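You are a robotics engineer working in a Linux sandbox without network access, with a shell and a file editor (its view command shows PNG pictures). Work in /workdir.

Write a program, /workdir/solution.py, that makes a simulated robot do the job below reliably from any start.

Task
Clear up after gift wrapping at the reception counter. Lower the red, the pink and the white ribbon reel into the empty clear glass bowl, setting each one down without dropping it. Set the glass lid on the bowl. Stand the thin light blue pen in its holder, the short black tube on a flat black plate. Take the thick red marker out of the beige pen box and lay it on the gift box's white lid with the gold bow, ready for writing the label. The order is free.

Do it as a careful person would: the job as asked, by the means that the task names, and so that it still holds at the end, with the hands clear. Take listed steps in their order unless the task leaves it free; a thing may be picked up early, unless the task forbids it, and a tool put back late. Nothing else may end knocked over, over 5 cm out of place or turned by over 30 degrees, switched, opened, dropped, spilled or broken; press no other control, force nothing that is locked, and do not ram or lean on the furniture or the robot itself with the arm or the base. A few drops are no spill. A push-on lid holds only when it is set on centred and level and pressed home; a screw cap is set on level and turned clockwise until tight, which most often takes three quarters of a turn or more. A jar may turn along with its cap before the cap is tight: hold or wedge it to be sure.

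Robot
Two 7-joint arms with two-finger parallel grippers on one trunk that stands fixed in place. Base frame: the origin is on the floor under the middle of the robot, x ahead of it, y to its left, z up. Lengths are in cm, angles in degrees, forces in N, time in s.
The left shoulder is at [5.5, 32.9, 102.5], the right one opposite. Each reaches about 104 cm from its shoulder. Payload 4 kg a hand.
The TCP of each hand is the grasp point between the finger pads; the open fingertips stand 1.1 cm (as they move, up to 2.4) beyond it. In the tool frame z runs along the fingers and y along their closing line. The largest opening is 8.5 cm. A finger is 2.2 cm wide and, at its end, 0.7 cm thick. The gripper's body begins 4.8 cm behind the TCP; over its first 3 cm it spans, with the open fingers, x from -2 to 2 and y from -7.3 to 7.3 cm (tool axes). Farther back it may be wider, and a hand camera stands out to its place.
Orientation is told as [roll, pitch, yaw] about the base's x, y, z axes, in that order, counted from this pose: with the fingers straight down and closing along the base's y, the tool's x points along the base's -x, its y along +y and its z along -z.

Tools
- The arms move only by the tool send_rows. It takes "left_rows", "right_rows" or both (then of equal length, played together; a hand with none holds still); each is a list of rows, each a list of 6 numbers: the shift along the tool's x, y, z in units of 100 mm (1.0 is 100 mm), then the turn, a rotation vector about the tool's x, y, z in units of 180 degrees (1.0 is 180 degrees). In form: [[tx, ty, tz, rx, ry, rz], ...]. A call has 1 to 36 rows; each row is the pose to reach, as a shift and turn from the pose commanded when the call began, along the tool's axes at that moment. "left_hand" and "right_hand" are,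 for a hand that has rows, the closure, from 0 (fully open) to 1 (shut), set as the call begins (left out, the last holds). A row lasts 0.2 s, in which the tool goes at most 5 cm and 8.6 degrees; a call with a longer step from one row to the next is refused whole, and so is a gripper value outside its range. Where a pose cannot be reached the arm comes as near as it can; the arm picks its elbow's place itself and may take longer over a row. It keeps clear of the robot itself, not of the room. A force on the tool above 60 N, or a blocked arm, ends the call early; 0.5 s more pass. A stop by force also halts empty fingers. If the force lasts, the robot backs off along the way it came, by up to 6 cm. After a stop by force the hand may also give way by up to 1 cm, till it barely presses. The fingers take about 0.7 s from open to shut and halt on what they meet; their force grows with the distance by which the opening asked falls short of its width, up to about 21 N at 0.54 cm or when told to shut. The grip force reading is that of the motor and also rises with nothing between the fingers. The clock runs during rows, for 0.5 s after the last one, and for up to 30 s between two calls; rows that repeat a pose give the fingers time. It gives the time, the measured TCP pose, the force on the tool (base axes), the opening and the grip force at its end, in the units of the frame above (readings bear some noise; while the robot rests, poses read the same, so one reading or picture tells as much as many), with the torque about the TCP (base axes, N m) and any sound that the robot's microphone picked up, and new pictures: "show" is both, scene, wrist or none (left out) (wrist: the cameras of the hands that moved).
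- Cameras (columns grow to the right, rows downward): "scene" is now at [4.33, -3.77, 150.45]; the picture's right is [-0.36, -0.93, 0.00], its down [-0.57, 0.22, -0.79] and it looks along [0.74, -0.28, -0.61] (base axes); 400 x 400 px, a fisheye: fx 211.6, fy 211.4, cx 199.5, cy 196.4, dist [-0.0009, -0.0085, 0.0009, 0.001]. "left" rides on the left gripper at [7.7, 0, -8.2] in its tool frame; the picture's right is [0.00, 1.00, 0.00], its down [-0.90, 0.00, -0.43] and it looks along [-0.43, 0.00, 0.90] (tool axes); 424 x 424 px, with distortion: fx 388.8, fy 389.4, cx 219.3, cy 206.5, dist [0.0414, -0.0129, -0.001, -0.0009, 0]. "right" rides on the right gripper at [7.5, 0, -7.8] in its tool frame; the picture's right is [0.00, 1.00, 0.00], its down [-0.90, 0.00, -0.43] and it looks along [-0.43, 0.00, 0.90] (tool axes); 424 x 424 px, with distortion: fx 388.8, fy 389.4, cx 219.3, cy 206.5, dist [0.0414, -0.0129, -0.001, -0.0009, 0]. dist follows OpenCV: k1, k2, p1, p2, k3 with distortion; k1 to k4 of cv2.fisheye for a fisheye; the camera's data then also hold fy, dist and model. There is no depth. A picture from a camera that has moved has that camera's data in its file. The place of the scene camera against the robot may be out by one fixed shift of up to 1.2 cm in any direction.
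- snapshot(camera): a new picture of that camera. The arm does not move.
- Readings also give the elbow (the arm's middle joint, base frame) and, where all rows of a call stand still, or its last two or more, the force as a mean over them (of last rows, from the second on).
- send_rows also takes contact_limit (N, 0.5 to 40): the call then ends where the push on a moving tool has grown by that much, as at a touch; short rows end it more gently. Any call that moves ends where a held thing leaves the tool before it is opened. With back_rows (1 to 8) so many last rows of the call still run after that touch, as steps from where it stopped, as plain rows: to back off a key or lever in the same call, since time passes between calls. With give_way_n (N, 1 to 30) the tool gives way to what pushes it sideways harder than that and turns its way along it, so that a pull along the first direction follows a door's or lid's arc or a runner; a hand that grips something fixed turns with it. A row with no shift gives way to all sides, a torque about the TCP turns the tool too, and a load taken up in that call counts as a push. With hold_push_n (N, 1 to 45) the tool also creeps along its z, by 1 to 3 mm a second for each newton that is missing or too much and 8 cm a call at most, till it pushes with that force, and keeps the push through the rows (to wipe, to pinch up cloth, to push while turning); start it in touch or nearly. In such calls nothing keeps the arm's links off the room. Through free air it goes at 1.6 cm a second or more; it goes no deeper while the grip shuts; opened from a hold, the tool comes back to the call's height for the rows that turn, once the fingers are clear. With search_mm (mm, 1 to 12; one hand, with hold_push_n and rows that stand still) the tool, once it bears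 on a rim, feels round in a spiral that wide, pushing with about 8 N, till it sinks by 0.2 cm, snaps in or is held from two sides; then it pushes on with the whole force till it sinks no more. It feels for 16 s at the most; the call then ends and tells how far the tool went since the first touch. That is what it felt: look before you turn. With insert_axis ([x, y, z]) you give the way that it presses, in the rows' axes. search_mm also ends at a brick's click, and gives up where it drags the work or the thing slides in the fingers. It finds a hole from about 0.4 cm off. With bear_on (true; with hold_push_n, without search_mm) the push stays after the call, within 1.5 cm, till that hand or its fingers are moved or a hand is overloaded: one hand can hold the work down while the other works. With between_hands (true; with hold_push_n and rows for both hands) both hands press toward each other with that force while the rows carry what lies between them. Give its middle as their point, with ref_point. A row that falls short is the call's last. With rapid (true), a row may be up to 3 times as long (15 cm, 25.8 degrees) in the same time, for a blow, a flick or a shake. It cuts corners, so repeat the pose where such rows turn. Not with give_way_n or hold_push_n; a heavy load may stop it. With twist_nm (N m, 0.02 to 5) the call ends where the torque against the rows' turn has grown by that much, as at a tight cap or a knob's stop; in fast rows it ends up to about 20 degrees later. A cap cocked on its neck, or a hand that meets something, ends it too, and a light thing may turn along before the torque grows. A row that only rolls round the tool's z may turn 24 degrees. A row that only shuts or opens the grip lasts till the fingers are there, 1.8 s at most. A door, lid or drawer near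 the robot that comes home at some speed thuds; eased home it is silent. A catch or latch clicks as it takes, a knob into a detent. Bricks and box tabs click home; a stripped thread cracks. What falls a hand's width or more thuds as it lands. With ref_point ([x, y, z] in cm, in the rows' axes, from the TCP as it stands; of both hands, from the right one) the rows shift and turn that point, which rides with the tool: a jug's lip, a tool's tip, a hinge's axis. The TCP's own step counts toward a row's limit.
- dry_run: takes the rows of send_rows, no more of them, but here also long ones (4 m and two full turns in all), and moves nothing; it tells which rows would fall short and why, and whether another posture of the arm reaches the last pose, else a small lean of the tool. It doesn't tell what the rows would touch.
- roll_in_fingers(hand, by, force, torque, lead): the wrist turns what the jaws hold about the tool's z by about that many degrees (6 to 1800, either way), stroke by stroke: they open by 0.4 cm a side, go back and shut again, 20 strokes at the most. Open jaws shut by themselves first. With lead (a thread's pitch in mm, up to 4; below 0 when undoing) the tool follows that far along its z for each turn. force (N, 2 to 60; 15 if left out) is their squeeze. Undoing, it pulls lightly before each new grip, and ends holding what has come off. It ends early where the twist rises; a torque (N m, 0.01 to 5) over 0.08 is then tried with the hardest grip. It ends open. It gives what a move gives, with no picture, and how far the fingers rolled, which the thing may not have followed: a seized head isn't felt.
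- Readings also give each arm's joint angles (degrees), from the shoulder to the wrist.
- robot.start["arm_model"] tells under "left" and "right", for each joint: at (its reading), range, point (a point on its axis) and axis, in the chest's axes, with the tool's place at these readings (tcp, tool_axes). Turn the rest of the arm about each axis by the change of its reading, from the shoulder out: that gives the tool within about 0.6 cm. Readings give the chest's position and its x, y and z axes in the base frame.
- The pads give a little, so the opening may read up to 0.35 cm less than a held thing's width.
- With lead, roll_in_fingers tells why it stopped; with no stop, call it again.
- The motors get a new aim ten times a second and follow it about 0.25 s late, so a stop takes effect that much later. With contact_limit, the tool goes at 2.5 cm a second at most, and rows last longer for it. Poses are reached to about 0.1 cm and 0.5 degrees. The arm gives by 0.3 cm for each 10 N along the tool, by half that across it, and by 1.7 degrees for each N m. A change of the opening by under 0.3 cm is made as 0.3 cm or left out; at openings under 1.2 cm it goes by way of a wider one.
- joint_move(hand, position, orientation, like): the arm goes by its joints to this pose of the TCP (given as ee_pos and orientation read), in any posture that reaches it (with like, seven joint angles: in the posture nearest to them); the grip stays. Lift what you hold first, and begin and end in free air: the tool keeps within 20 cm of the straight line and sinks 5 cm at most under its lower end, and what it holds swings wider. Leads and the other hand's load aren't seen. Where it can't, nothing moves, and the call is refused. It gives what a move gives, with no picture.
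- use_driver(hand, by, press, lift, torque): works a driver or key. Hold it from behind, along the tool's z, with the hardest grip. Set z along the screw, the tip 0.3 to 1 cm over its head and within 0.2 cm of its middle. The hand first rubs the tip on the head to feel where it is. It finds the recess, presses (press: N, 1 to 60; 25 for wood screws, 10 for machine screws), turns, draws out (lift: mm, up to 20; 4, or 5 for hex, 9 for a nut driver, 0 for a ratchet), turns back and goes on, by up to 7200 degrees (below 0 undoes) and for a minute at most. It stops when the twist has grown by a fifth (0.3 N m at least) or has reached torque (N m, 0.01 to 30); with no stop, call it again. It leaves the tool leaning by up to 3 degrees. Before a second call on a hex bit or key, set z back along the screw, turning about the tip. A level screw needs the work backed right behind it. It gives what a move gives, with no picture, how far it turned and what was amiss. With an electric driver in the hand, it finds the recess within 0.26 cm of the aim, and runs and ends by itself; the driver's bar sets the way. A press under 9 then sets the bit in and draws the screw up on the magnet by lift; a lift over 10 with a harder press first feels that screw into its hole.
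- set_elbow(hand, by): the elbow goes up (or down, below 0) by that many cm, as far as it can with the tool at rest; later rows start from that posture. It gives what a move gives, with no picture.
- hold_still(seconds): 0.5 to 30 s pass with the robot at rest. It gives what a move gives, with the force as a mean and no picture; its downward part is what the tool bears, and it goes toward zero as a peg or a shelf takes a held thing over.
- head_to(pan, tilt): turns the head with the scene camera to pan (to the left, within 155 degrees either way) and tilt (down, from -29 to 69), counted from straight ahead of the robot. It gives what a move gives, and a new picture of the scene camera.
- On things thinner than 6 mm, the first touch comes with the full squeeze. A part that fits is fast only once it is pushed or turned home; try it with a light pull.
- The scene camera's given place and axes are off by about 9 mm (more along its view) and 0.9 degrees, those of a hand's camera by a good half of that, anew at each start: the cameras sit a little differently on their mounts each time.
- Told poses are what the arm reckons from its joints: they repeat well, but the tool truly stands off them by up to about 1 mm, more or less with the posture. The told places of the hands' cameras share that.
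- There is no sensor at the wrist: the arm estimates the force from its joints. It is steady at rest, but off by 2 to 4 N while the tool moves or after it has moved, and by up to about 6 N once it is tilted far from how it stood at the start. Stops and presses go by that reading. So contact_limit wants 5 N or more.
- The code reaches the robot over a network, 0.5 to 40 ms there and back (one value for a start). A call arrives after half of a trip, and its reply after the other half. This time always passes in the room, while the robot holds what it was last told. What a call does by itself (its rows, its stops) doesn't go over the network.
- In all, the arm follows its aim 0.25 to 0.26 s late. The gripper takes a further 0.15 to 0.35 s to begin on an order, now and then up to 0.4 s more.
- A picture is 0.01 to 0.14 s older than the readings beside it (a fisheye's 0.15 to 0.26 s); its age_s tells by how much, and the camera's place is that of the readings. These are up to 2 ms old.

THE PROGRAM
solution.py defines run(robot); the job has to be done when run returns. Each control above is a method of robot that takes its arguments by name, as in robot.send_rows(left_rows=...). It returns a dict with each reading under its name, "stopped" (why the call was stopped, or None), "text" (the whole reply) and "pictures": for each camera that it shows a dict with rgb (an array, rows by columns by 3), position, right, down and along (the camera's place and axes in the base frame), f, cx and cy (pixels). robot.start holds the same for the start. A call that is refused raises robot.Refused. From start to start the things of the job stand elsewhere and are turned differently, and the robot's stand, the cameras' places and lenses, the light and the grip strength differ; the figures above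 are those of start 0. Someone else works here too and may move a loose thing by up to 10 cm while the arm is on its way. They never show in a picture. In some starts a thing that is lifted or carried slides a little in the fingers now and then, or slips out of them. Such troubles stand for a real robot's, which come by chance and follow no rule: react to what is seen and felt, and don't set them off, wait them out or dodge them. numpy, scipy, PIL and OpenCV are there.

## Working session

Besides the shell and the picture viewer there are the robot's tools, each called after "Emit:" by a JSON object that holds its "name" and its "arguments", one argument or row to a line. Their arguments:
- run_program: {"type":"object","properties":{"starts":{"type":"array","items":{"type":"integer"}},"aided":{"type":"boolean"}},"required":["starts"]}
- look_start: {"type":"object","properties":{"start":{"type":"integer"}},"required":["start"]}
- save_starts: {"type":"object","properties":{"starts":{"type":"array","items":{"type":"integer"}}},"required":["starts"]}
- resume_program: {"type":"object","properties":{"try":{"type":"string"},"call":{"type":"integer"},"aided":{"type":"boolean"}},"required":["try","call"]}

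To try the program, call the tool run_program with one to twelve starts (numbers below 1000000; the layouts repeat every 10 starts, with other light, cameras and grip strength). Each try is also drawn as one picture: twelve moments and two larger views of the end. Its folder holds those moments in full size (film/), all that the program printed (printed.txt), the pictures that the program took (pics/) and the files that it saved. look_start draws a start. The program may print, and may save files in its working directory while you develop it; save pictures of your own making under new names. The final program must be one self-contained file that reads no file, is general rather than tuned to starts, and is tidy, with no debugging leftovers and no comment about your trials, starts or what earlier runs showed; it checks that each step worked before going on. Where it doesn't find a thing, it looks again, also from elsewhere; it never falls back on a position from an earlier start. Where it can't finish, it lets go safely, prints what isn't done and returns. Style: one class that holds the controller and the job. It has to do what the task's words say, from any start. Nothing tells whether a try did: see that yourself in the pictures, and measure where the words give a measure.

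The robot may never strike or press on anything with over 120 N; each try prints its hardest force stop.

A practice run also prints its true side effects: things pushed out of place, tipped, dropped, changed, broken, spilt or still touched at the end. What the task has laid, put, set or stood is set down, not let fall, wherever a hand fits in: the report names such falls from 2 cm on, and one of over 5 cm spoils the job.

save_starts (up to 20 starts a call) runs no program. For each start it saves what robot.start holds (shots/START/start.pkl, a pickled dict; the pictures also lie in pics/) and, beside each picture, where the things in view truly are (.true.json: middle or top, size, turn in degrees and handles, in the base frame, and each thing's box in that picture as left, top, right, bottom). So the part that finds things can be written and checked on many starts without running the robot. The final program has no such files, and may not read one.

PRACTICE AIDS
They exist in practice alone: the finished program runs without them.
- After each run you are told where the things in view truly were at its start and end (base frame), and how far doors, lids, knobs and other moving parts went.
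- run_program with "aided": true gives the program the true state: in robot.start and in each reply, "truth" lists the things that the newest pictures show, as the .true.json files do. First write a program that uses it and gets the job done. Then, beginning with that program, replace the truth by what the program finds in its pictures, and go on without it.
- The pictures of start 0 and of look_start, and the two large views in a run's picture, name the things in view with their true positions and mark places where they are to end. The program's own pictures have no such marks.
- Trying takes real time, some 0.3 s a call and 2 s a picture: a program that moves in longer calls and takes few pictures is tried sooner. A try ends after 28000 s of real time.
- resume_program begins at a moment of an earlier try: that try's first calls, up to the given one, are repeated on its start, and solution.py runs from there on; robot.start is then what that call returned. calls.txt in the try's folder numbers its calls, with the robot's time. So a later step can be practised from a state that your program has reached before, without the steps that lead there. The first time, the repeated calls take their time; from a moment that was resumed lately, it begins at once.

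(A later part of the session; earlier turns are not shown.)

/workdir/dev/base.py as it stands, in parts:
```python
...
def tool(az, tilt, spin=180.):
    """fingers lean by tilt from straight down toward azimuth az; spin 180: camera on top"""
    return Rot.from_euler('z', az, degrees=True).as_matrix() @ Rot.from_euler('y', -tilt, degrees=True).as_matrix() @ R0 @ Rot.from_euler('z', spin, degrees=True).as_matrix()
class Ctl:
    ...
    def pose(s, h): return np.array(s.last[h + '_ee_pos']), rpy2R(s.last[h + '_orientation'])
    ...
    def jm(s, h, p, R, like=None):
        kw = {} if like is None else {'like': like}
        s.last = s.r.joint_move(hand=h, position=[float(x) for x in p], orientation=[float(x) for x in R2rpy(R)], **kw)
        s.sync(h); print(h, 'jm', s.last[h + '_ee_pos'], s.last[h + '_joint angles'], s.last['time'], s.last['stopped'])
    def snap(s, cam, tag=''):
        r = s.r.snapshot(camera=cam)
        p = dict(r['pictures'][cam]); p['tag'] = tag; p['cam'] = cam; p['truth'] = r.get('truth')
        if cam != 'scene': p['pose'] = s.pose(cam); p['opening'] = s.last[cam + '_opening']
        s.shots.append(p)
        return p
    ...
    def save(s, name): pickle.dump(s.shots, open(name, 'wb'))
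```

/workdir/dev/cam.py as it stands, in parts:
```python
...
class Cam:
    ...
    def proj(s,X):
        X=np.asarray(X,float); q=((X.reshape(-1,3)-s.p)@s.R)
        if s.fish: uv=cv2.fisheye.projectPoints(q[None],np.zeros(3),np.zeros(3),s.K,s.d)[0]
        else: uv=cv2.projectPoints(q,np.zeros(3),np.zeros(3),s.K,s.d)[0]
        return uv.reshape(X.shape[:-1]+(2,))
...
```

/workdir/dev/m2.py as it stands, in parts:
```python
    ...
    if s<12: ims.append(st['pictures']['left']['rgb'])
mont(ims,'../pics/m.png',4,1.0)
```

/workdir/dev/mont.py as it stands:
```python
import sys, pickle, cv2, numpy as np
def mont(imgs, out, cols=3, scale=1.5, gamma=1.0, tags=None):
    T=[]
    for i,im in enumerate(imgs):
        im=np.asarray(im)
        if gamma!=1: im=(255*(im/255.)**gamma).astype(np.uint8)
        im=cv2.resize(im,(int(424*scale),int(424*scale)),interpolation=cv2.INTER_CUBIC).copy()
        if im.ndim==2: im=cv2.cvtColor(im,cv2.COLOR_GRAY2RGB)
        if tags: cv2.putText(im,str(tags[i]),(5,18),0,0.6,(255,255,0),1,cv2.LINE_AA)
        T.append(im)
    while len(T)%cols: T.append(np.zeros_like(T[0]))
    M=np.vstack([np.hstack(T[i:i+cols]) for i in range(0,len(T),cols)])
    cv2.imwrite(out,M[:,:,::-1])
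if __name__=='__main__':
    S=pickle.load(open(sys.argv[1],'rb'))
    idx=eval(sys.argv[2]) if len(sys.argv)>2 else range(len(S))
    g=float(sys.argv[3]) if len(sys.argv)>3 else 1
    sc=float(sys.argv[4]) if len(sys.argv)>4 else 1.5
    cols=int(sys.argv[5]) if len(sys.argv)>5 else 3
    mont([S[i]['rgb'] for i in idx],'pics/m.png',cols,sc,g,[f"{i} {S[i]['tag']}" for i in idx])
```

Emit:
{"name": "run_program", "arguments": {
  "starts": [4],
  "aided": true
}}

```text
start 4: the program ran to its end; ended at 110 s after 50 calls; force stops 0; side effects: none; picture: runs/004_start4/film.png
truly, at the start (base frame, cm): ribbon spool middle [58.0, -10.4, 101.3], turned 4.0 degrees; crystal bowl middle [75.7, -12.0, 103.8], turned -177.0 degrees; ribbon spool middle [62.9, -21.1, 101.3], turned -28.0 degrees; ribbon spool middle [86.6, 22.2, 101.3], turned 156.0 degrees; crystal lid middle [78.0, 9.0, 105.0], turned -90.0 degrees; desk pen middle [63.0, -4.8, 100.5], turned 0.0 degrees; penstand top [78.6, -26.5, 101.2], turned 102.0 degrees; gift box lid middle [68.5, -46.4, 105.7], turned -85.0 degrees; ball timer top middle [64.0, -31.2, 105.8], turned to 0.0 degrees (shut 0.0, open 330.0); red ball timer middle [64.0, -31.2, 102.0], turned -90.0 degrees
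truly, at the end (base frame, cm): ribbon spool middle [58.0, -10.4, 101.3], turned 4.0 degrees; crystal bowl middle [75.7, -12.0, 103.8], turned -177.0 degrees; ribbon spool middle [62.9, -21.1, 101.3], turned -28.0 degrees; ribbon spool middle [86.6, 22.2, 101.3], turned 156.0 degrees; crystal lid middle [78.0, 9.0, 105.0], turned -90.0 degrees; desk pen middle [63.0, -4.8, 100.5], turned 0.0 degrees; penstand top [78.6, -26.5, 101.2], turned 102.0 degrees; marker pen middle [80.5, -37.3, 108.6], turned -90.0 degrees; gift box lid middle [68.4, -46.4, 105.7], turned -85.0 degrees; ball timer top middle [64.0, -31.2, 105.8], turned to 0.0 degrees (shut 0.0, open 330.0); red ball timer middle [64.0, -31.2, 102.0], turned -90.0 degrees; desk pen stand middle [78.6, -26.5, 102.4], turned 102.0 degrees; marker pen middle [83.0, -34.8, 108.9], turned -90.0 degrees; chocolate gift box middle [68.5, -46.4, 102.5], turned -85.0 degrees; pen box middle [83.0, -39.3, 106.7], turned -90.0 degrees; long emery board middle [87.6, -38.8, 113.7], turned -90.0 degrees
truly, parts that move: ball timer top turns from 0 (shut) to 330 (open) degrees: 0 at the start, 0 to 0 on the way, 0 at the end
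, 12.0, 103.7, 8.4] [-2.8, -0.1, 1.3] 0.0
right to [ 60.5 -46.4 106.5] err 0.08 0.30 None [-22.2, 37.6, -19.1, 51.5, 11.4, 92.6, 7.4] [-0.7, -0.2, 2.0] 0.0
PROBE (60.5, -46.4) 104.05
right to [ 60.5 -46.4 112. ] err 0.07 0.24 None [-20.4, 38.6, -18.4, 39.1, 11.5, 103.5, 8.6] [-1.0, -1.0, 0.5] 0.0
right to [ 58.5 -46.4 112. ] err 0.10 0.24 None [-22.2, 35.0, -18.8, 45.8, 10.7, 100.6, 8.7] [-0.6, 0.3, 0.6] 0.0
right to [ 58.5 -46.4 106.5] err 0.09 0.30 None [-24.4, 34.6, -20.6, 57.2, 11.4, 90.1, 7.2] [-1.4, 0.8, 0.7] 0.0
PROBE (58.5, -46.4) 104.02
right to [ 58.5 -46.4 112. ] err 0.09 0.24 None [-22.7, 35.0, -20.0, 46.1, 11.3, 100.5, 8.2] [-0.4, -0.6, 0.9] 0.0
right to [ 57.  -46.4 112. ] err 0.03 0.24 None [-24.0, 32.5, -20.3, 50.4, 10.7, 98.8, 8.4] [-0.1, -0.4, 0.2] 0.0
right to [ 57.  -46.4 106.5] err 0.07 0.30 None [-25.1, 32.2, -20.0, 61.1, 10.4, 88.5, 7.8] [-0.5, 0.0, 1.4] 0.0
PROBE (57.0, -46.4) 104.05
right to [ 57.  -46.4 112. ] err 0.08 0.22 None [-23.7, 32.4, -19.5, 50.4, 10.3, 98.6, 8.7] [-0.3, -1.0, 0.9] 0.0
right to [ 60.  -42.5 112. ] err 0.04 0.30 None [-17.4, 36.2, -18.9, 43.6, 11.1, 101.7, 4.4] [-2.7, -1.0, -0.4] 0.0
right to [ 60.  -42.5 106.5] err 0.09 0.30 None [-18.9, 35.4, -18.8, 55.4, 10.6, 90.9, 3.6] [-0.9, -1.0, 0.8] 0.0
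PROBE (60, -42.5) 104.03
right to [ 60.  -42.5 112. ] err 0.04 0.24 None [-17.3, 36.1, -18.2, 43.7, 10.6, 101.5, 4.6] [-0.7, -0.3, -1.2] 0.0
right to [ 55 -46 118] err 0.04 0.36 None [-35.9, 14.5, -23.7, 69.7, 0.9, 77.7, 13.8] [-0.2, -0.7, 0.9] 8.53
right to [ 60.2 -46.4 116.5] err 0.11 0.22 None [-33.7, 18.3, -23.4, 69.5, 1.8, 69.4, 12.8] [-4.1, -0.4, 1.1] 8.53
right to [ 45.9 -46.4 107.9] err 4.23 17.70 None [-84.4, 7.9, -42.4, 145.0, -128.0, 53.3, 160.2] [-0.3, 1.2, 0.5] 8.53
time: 103.4
left_ee_pos: [44.94, 32.98, 130.0]
left_orientation: [-0.3, 45.3, 179.9]
left_wrist_force: [0.5, -0.3, 2.1]
left_moment: [-0.17, 0.25, 0.09]
left_opening: 8.53
left_gripper_force: 0.1
left_joint angles: [-11.5, -18.2, -6.2, 90.8, -5.8, 62.1, 5.4]
left_elbow: [-6.98, 30.89, 142.4]
right_ee_pos: [49.5, -46.4, 110.13]
right_orientation: [-1.1, 77.3, 178.8]
right_wrist_force: [-0.3, 1.2, 0
right to [ 55 -30 125] err 0.09 0.31 None [-104.6, -33.9, -55.6, 89.5, -59.2, 75.3, 42.7] [-0.2, -1.1, 0.9] 8.53
right to [ 68.6 -25.4 110.8] err 0.12 0.22 None [-127.6, -51.6, -80.2, 76.9, -66.7, 73.5, 23.2] [-0.4, -0.5, 1.9] 8.53
right to [ 63.4 -22.6 108.8] err 0.07 0.21 None [-99.2, -70.5, -72.1, 114.7, -98.8, 32.8, 36.3] [-1.7, 0.5, 3.2] 8.53
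```

```bash
cd /workdir; grep -E "PROBE|contact|touch" runs/004_start4/printed.txt | cut -c1-250; python3 dev/mont.py runs/004_start4/ex2.pkl 'range(0,9)' 0.65 1.25; python3 -c "
import pickle
S=pickle.load(open('runs/004_start4/ex2.pkl','rb'))
seen=set()
for s in S:
  for t in s['truth']:
    k=str(t)
    if k not in seen and t['name'] not in ('ribbon spool','crystal bowl','crystal lid','marker pen','ball timer top','red ball timer'): seen.add(k); print(list(t.values()))
"
```

```text
PROBE (63.5, -46.4) 107.96
PROBE (63.5, -43.4) 108.25
PROBE (63.5, -41.4) 105.38
PROBE (63.5, -39.4) 105.36999999999999
PROBE (60.5, -46.4) 104.05
PROBE (58.5, -46.4) 104.02
PROBE (57.0, -46.4) 104.05
PROBE (60, -42.5) 104.03
['desk pen', [63.0, -4.8, 100.5], [1.0, 1.0, 17.5], 0.0, 90, [100.0, 101.0]]
['penstand', [78.6, -26.5, 101.2], [1.0, 1.0], 102.0]
['gift box lid', [68.5, -46.4, 105.7], [17.8, 12.8, 4.6], -85.0, 0, [103.4, 108.0]]
['desk pen stand', [78.6, -26.5, 102.4], [7.0, 5.0, 4.8], 102.0, 0, [100.0, 104.8]]
['chocolate gift box', [68.5, -46.4, 102.5], [17.0, 12.0, 5.0], -85.0, 0, [100.0, 105.0]]
['pen box', [83.0, -39.3, 106.7], [15.0, 10.0, 13.5], -90.0, 0, [100.0, 113.5]]
['long emery board', [87.6, -38.8, 113.7], [2.8, 0.2, 27.0], -90.0, 11, [100.4, 126.9]]
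['magazine', [83.0, 40.5, 109.0], [21.0, 28.0, 0.7], -15.0, 0, [108.7, 109.4]]
['appointment folder', [84.0, 40.5, 110.2], [24.0, 31.0, 1.6], -16.0, 0, [109.4, 111.0]]
['magazine', [84.0, 42.5, 108.3], [21.0, 28.0, 0.7], -24.0, 0, [108.0, 108.7]]
['magazine', [85.0, 44.5, 107.6], [21.0, 28.0, 0.7], -15.0, 0, [107.3, 108.0]]
['gift box lid', [68.4, -46.4, 105.7], [17.8, 12.8, 4.6], -85.0, 0, [103.4, 108.0]]
['long emery board', [87.0, -43.3, 110.7], [2.8, 0.2, 21.0], -90.0, 11, [100.4, 121.0]]
['booking monitor', [106.0, -6.5, 98.5], [61.5, 16.0, 47.0], 90.0, 0, [75.0, 122.0]]
```

View /workdir/pics/m.png

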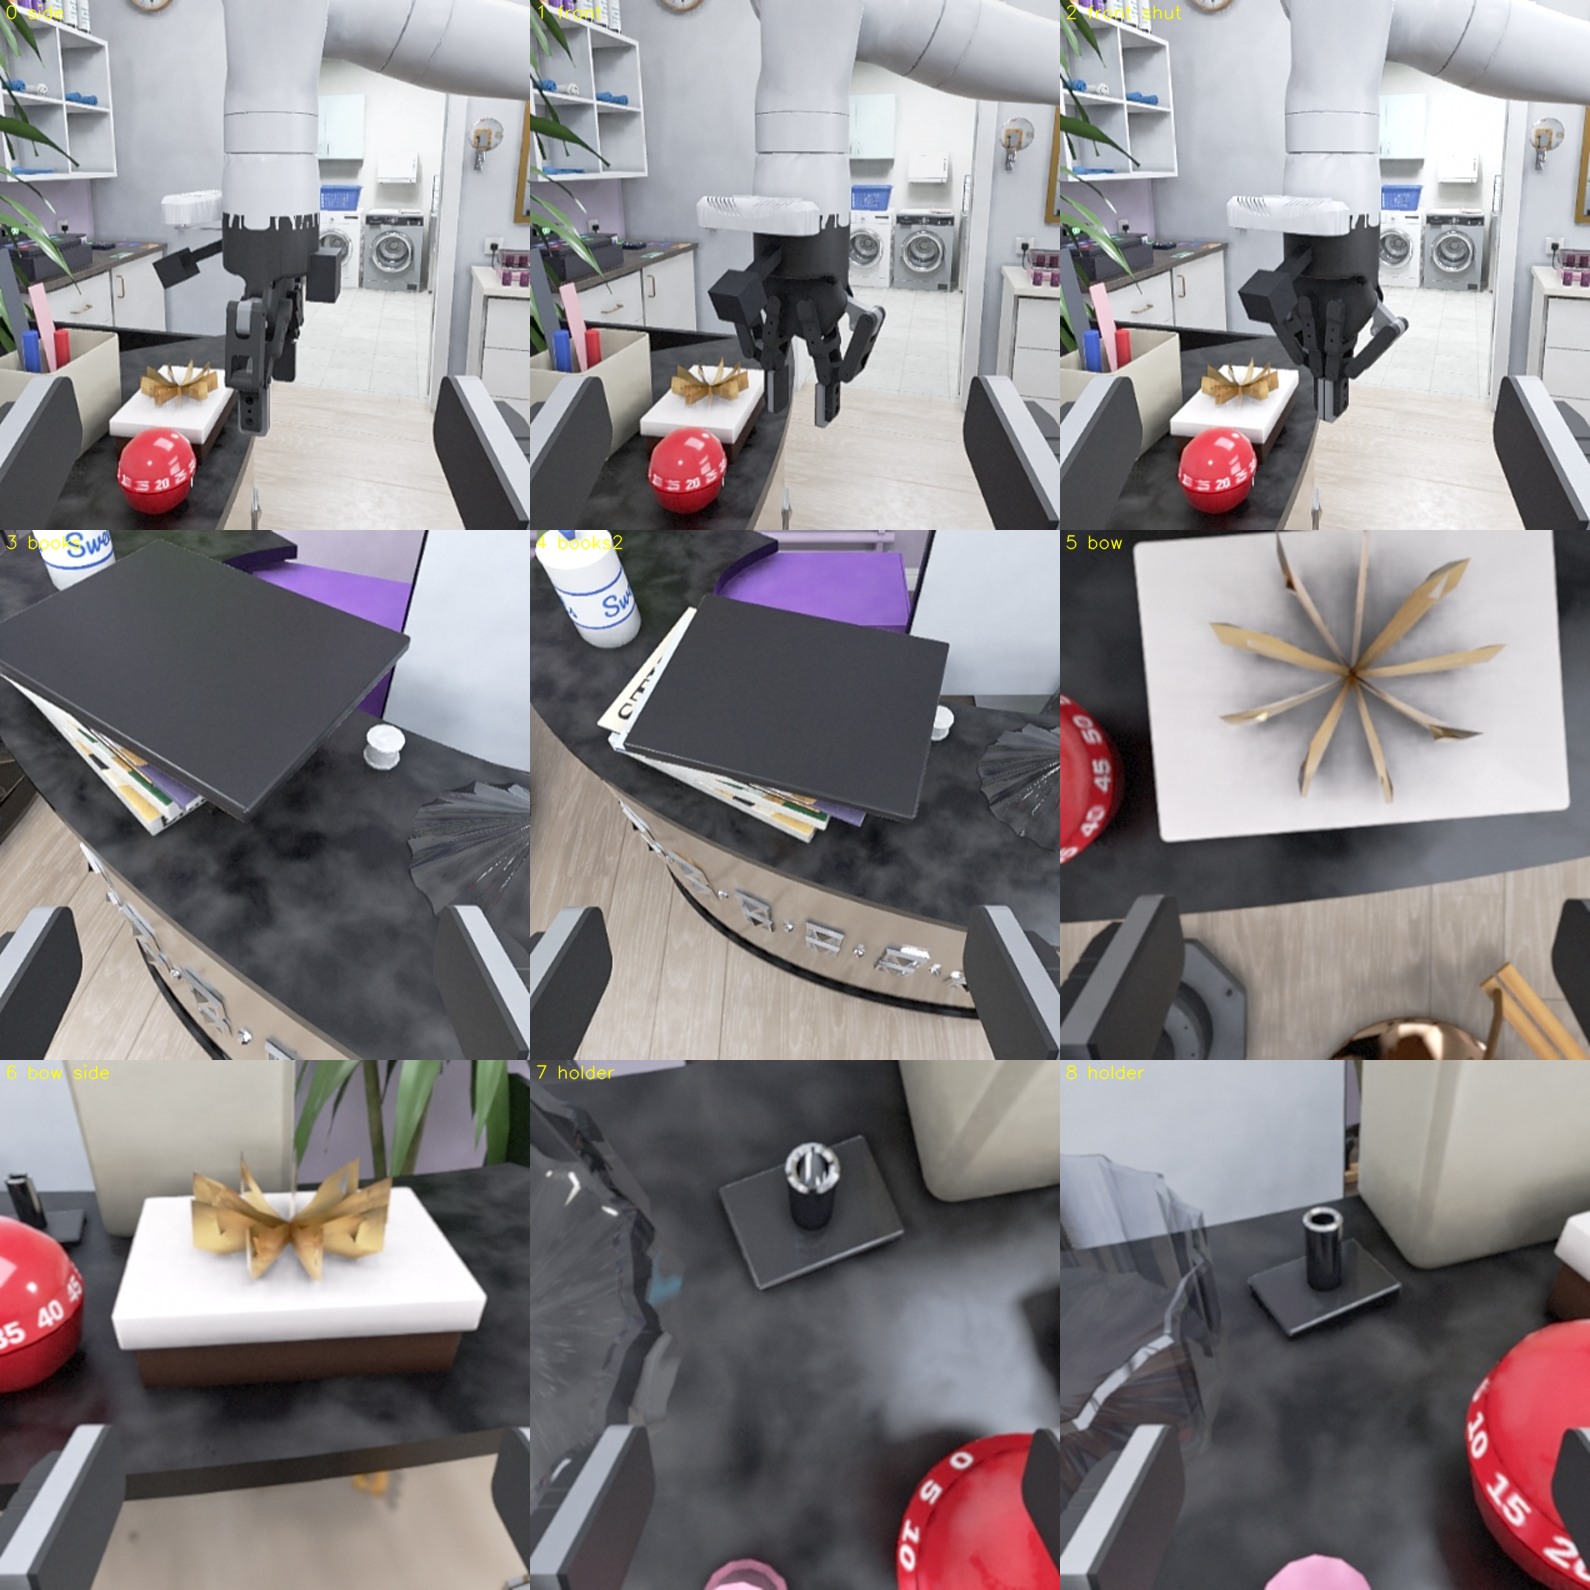

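```bash
cd /workdir/dev; cat > m3.py <<'E'
from cam import *
from base import *
np.set_printoptions(precision=1,suppress=True)
S=pickle.load(open('../runs/004_start4/ex2.pkl','rb'))
out=[]
for i,R,pl in((0,tool(0,0),0),(1,tool(0,0,105),1)):
    c=Cam(S[i]); p=np.array([48,-22,120.])
    a,z=np.meshgrid(np.arange(-13,13,.04),np.arange(-22,4,.04))
    Q=np.zeros(a.shape+(3,)); Q[...,pl]=a; Q[...,2]=z
    uv=c.proj(p+Q@R.T).astype(np.float32)
    im=cv2.remap((255*(c.rgb/255.)**.55).astype(np.uint8),uv[...,0],uv[...,1],cv2.INTER_CUBIC)
    for k in range(-12,13,2):
        x=int((k+13)/.04); cv2.line(im,(x,0),(x,8),(255,0,0)); cv2.putText(im,str(k),(x-8,20),0,.4,(255,0,0))
        for m in range(-22,4,2): cv2.circle(im,(x,int((m+22)/.04)),1,(255,255,0),-1)
    for m in range(-20,4,2): cv2.putText(im,str(m),(0,int((m+22)/.04)+4),0,.4,(255,0,0))
    out.append(im); print((c.p-p)@R)
cv2.imwrite('../pics/m.png',np.hstack(out)[:,:,::-1])
E
python3 m3.py
```

```text
[ -9.7 -36.3 -17.9]
[ 32.6 -18.8 -17.9]
```

View /workdir/pics/m.png

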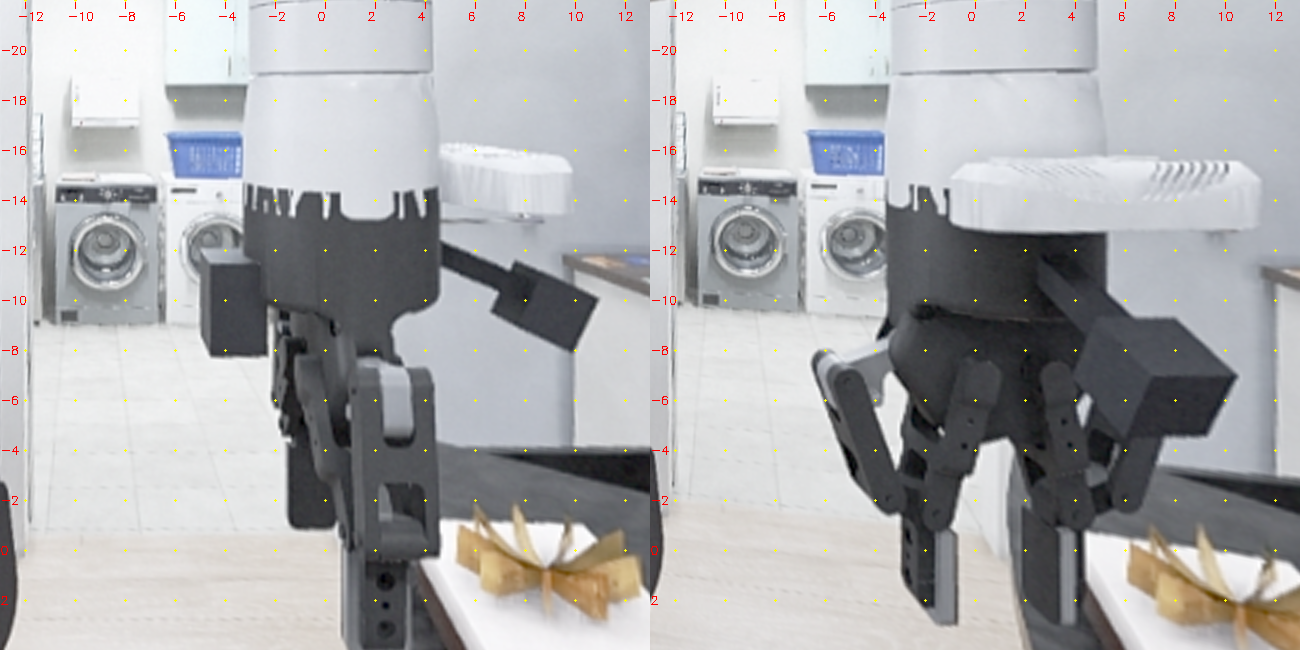

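```bash
cd /workdir
mkdir -p parts; cat > dev/kin.py <<'E'
from base import *
def joints(h,p,R,psi=0):
    S=np.array([6,33 if h=='left' else -33,102.5]); W=p-31*R[:,2]; d=np.linalg.norm(W-S); u=(W-S)/d
    a=(d*d+42.1**2-31.4**2)/(2*d); r=np.sqrt(max(42.1**2-a*a,1e-3))
    up=np.array([0,0,1.])-u[2]*u; up/=np.linalg.norm(up); sd=np.cross(up,u)
    E=S+a*u+r*(np.cos(psi)*up+np.sin(psi)*sd); f=(W-E)/np.linalg.norm(W-E)
    n4=np.cross(E-S,f); n4/=np.linalg.norm(n4); n6=np.cross(f,R[:,2]); j6=np.degrees(np.arccos(f@R[:,2])); n6/=np.linalg.norm(n6)
    ang=lambda a,b,c: np.degrees(np.arctan2(np.cross(a,b)@c,a@b))
    return np.round([d,ang(n4,n6,f),j6,ang(n6,-R[:,1],R[:,2])])
def vpose(target,dist,az,tilt,spin):
    R=tool(az,tilt,spin); cam=np.array(target)-dist*R@np.array([-.43,0,.903]); return cam-R@np.array([7.6,0,-8.]),R,cam
VIEWS={'right':[((68,-42,103),46,0,40,180),((66,-27,102),44,55,50,180),((65,-14,102),46,15,40,180),((63,-20,102),42,5,22,255),((66,-22,102),44,-45,48,180),((63,-20,102),42,20,22,105)],
'left':[((73,25,103),48,0,42,180),((66,2,102),44,-55,52,180),((67,2,102),46,-20,40,180),((62,-2,102),42,-20,25,105),((68,4,102),44,20,46,180),((62,-2,102),42,-35,25,255)]}
if __name__=='__main__':
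  for h in VIEWS:
    for v in VIEWS[h]:
        p,R,cam=vpose(*v); print(h,np.round(p),np.round(cam),joints(h,p,R))
E
cd dev; python3 kin.py
```

```text
right [ 56. -42. 137.] [ 56. -42. 148.] [ 66.  11.  82. -15.]
right [ 56. -41. 131.] [ 56. -42. 142.] [ 67.  52. 103. -77.]
right [ 53. -17. 136.] [ 54. -17. 147.] [64. -4. 78.  5.]
right [ 55. -31. 131.] [ 55. -38. 139.] [68.  1. 99. 72.]
right [ 55. -11. 132.] [ 54. -10. 143.] [ 71. -53. 111.  72.]
right [ 51. -13. 131.] [ 48.  -7. 139.] [ 68.  -2.  99. -71.]
left [ 59.  25. 138.] [ 59.  25. 149.] [ 67.   9.  82. -12.]
left [ 56.  17. 130.] [ 55.  18. 141.] [ 59. -46.  74.  64.]
left [ 56.   6. 136.] [ 56.   6. 147.] [ 68.   8.  81. -11.]
left [ 56.  11. 130.] [ 57.  18. 138.] [ 70.   2.  97. -79.]
left [ 54.  -1. 132.] [ 53.  -1. 143.] [ 71.  46. 102. -60.]
left [ 48.  -4. 130.] [ 42. -10. 138.] [71.  4. 99. 68.]
```

```bash
cd /workdir; cat > dev/ex3.py <<'E'
def swing_twist(R):
    z=R[:,2]; ax=np.cross([0,0,-1.],z); s=np.linalg.norm(ax); v=ax/s*np.arctan2(s,-z[2]) if s>1e-9 else np.zeros(3)
    x=Rot.from_rotvec(-v).as_matrix()@R[:,0]
    return v,np.arctan2(x[1],x[0])
def glide(c,h,p,R):
    p0,Ra=c.pose(h); v0,t0=swing_twist(Ra); v1,t1=swing_twist(R)
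    n=int(max(np.linalg.norm(p-p0)/4.5,np.degrees(np.linalg.norm(v1-v0)+abs(t1-t0))/8))+1
    P=[(p0+(p-p0)*k/n,Rot.from_rotvec(v0+(v1-v0)*k/n).as_matrix()@Rot.from_euler('z',t0+(t1-t0)*k/n).as_matrix()@tool(0,0)) for k in range(1,n+1)]
    P+=P[-1:]
    while P:
        p0,Ra=c.pose(h)
        rows=[[float(x) for x in np.r_[Ra.T@(q-p0)/10,Rot.from_matrix(Ra.T@Q).as_rotvec()/np.pi]] for q,Q in P[:21]]; P=P[21:]
        c.last=c.r.send_rows(**{h+'_rows':rows})
    q,Q=c.pose(h); print(h,'err %.2f %.2f'%(np.linalg.norm(q-p),Rot.from_matrix(Q.T@R).magnitude()*57.3),c.last[h+'_joint angles'],c.last['stopped'])
def vpose(target,dist,az,tilt,spin):
    R=tool(az,tilt,spin); cam=np.array(target)-dist*R@np.array([-.43,0,.903]); return cam-R@np.array([7.6,0,-8.]),R
VIEWS={'right':[((68,-42,103),45,0,42,180),((66,-27,102),42,50,52,180),((65,-14,102),45,15,42,180),((63,-20,102),41,5,24,255),((65,-24,102),42,-40,52,180),((62,-20,102),41,20,24,105)],
'left':[((73,25,103),46,0,44,180),((66,2,102),43,-55,52,180),((67,2,102),45,-20,42,180),((61,-2,102),41,-20,27,105),((67,4,102),42,18,50,180),((61,-2,102),41,-35,28,255)]}
def run(robot):
    c = Ctl(robot)
    c.jm('right', [42, -42, 132], tool(-10, 35), [0, 0, 0, 100, 0, 60, 0])
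    c.jm('left', [42, 42, 132], tool(10, 35), [0, 0, 0, 100, 0, 60, 0])
    r=robot.head_to(pan=-4, tilt=40)
    p=dict(r['pictures']['scene']); p.update(tag='scene',cam='scene',truth=r.get('truth')); c.shots.append(p)
    for h,y in (('right',-1),('left',1)):
        for v in VIEWS[h]:
            glide(c,h,*vpose(*v)); c.snap(h)
        glide(c,h,np.array([42,42*y,132.]),tool(10*y,35))
    c.save('sv.pkl')
E
cat dev/base.py dev/ex3.py > solution.py
```

```text
(no output)
```

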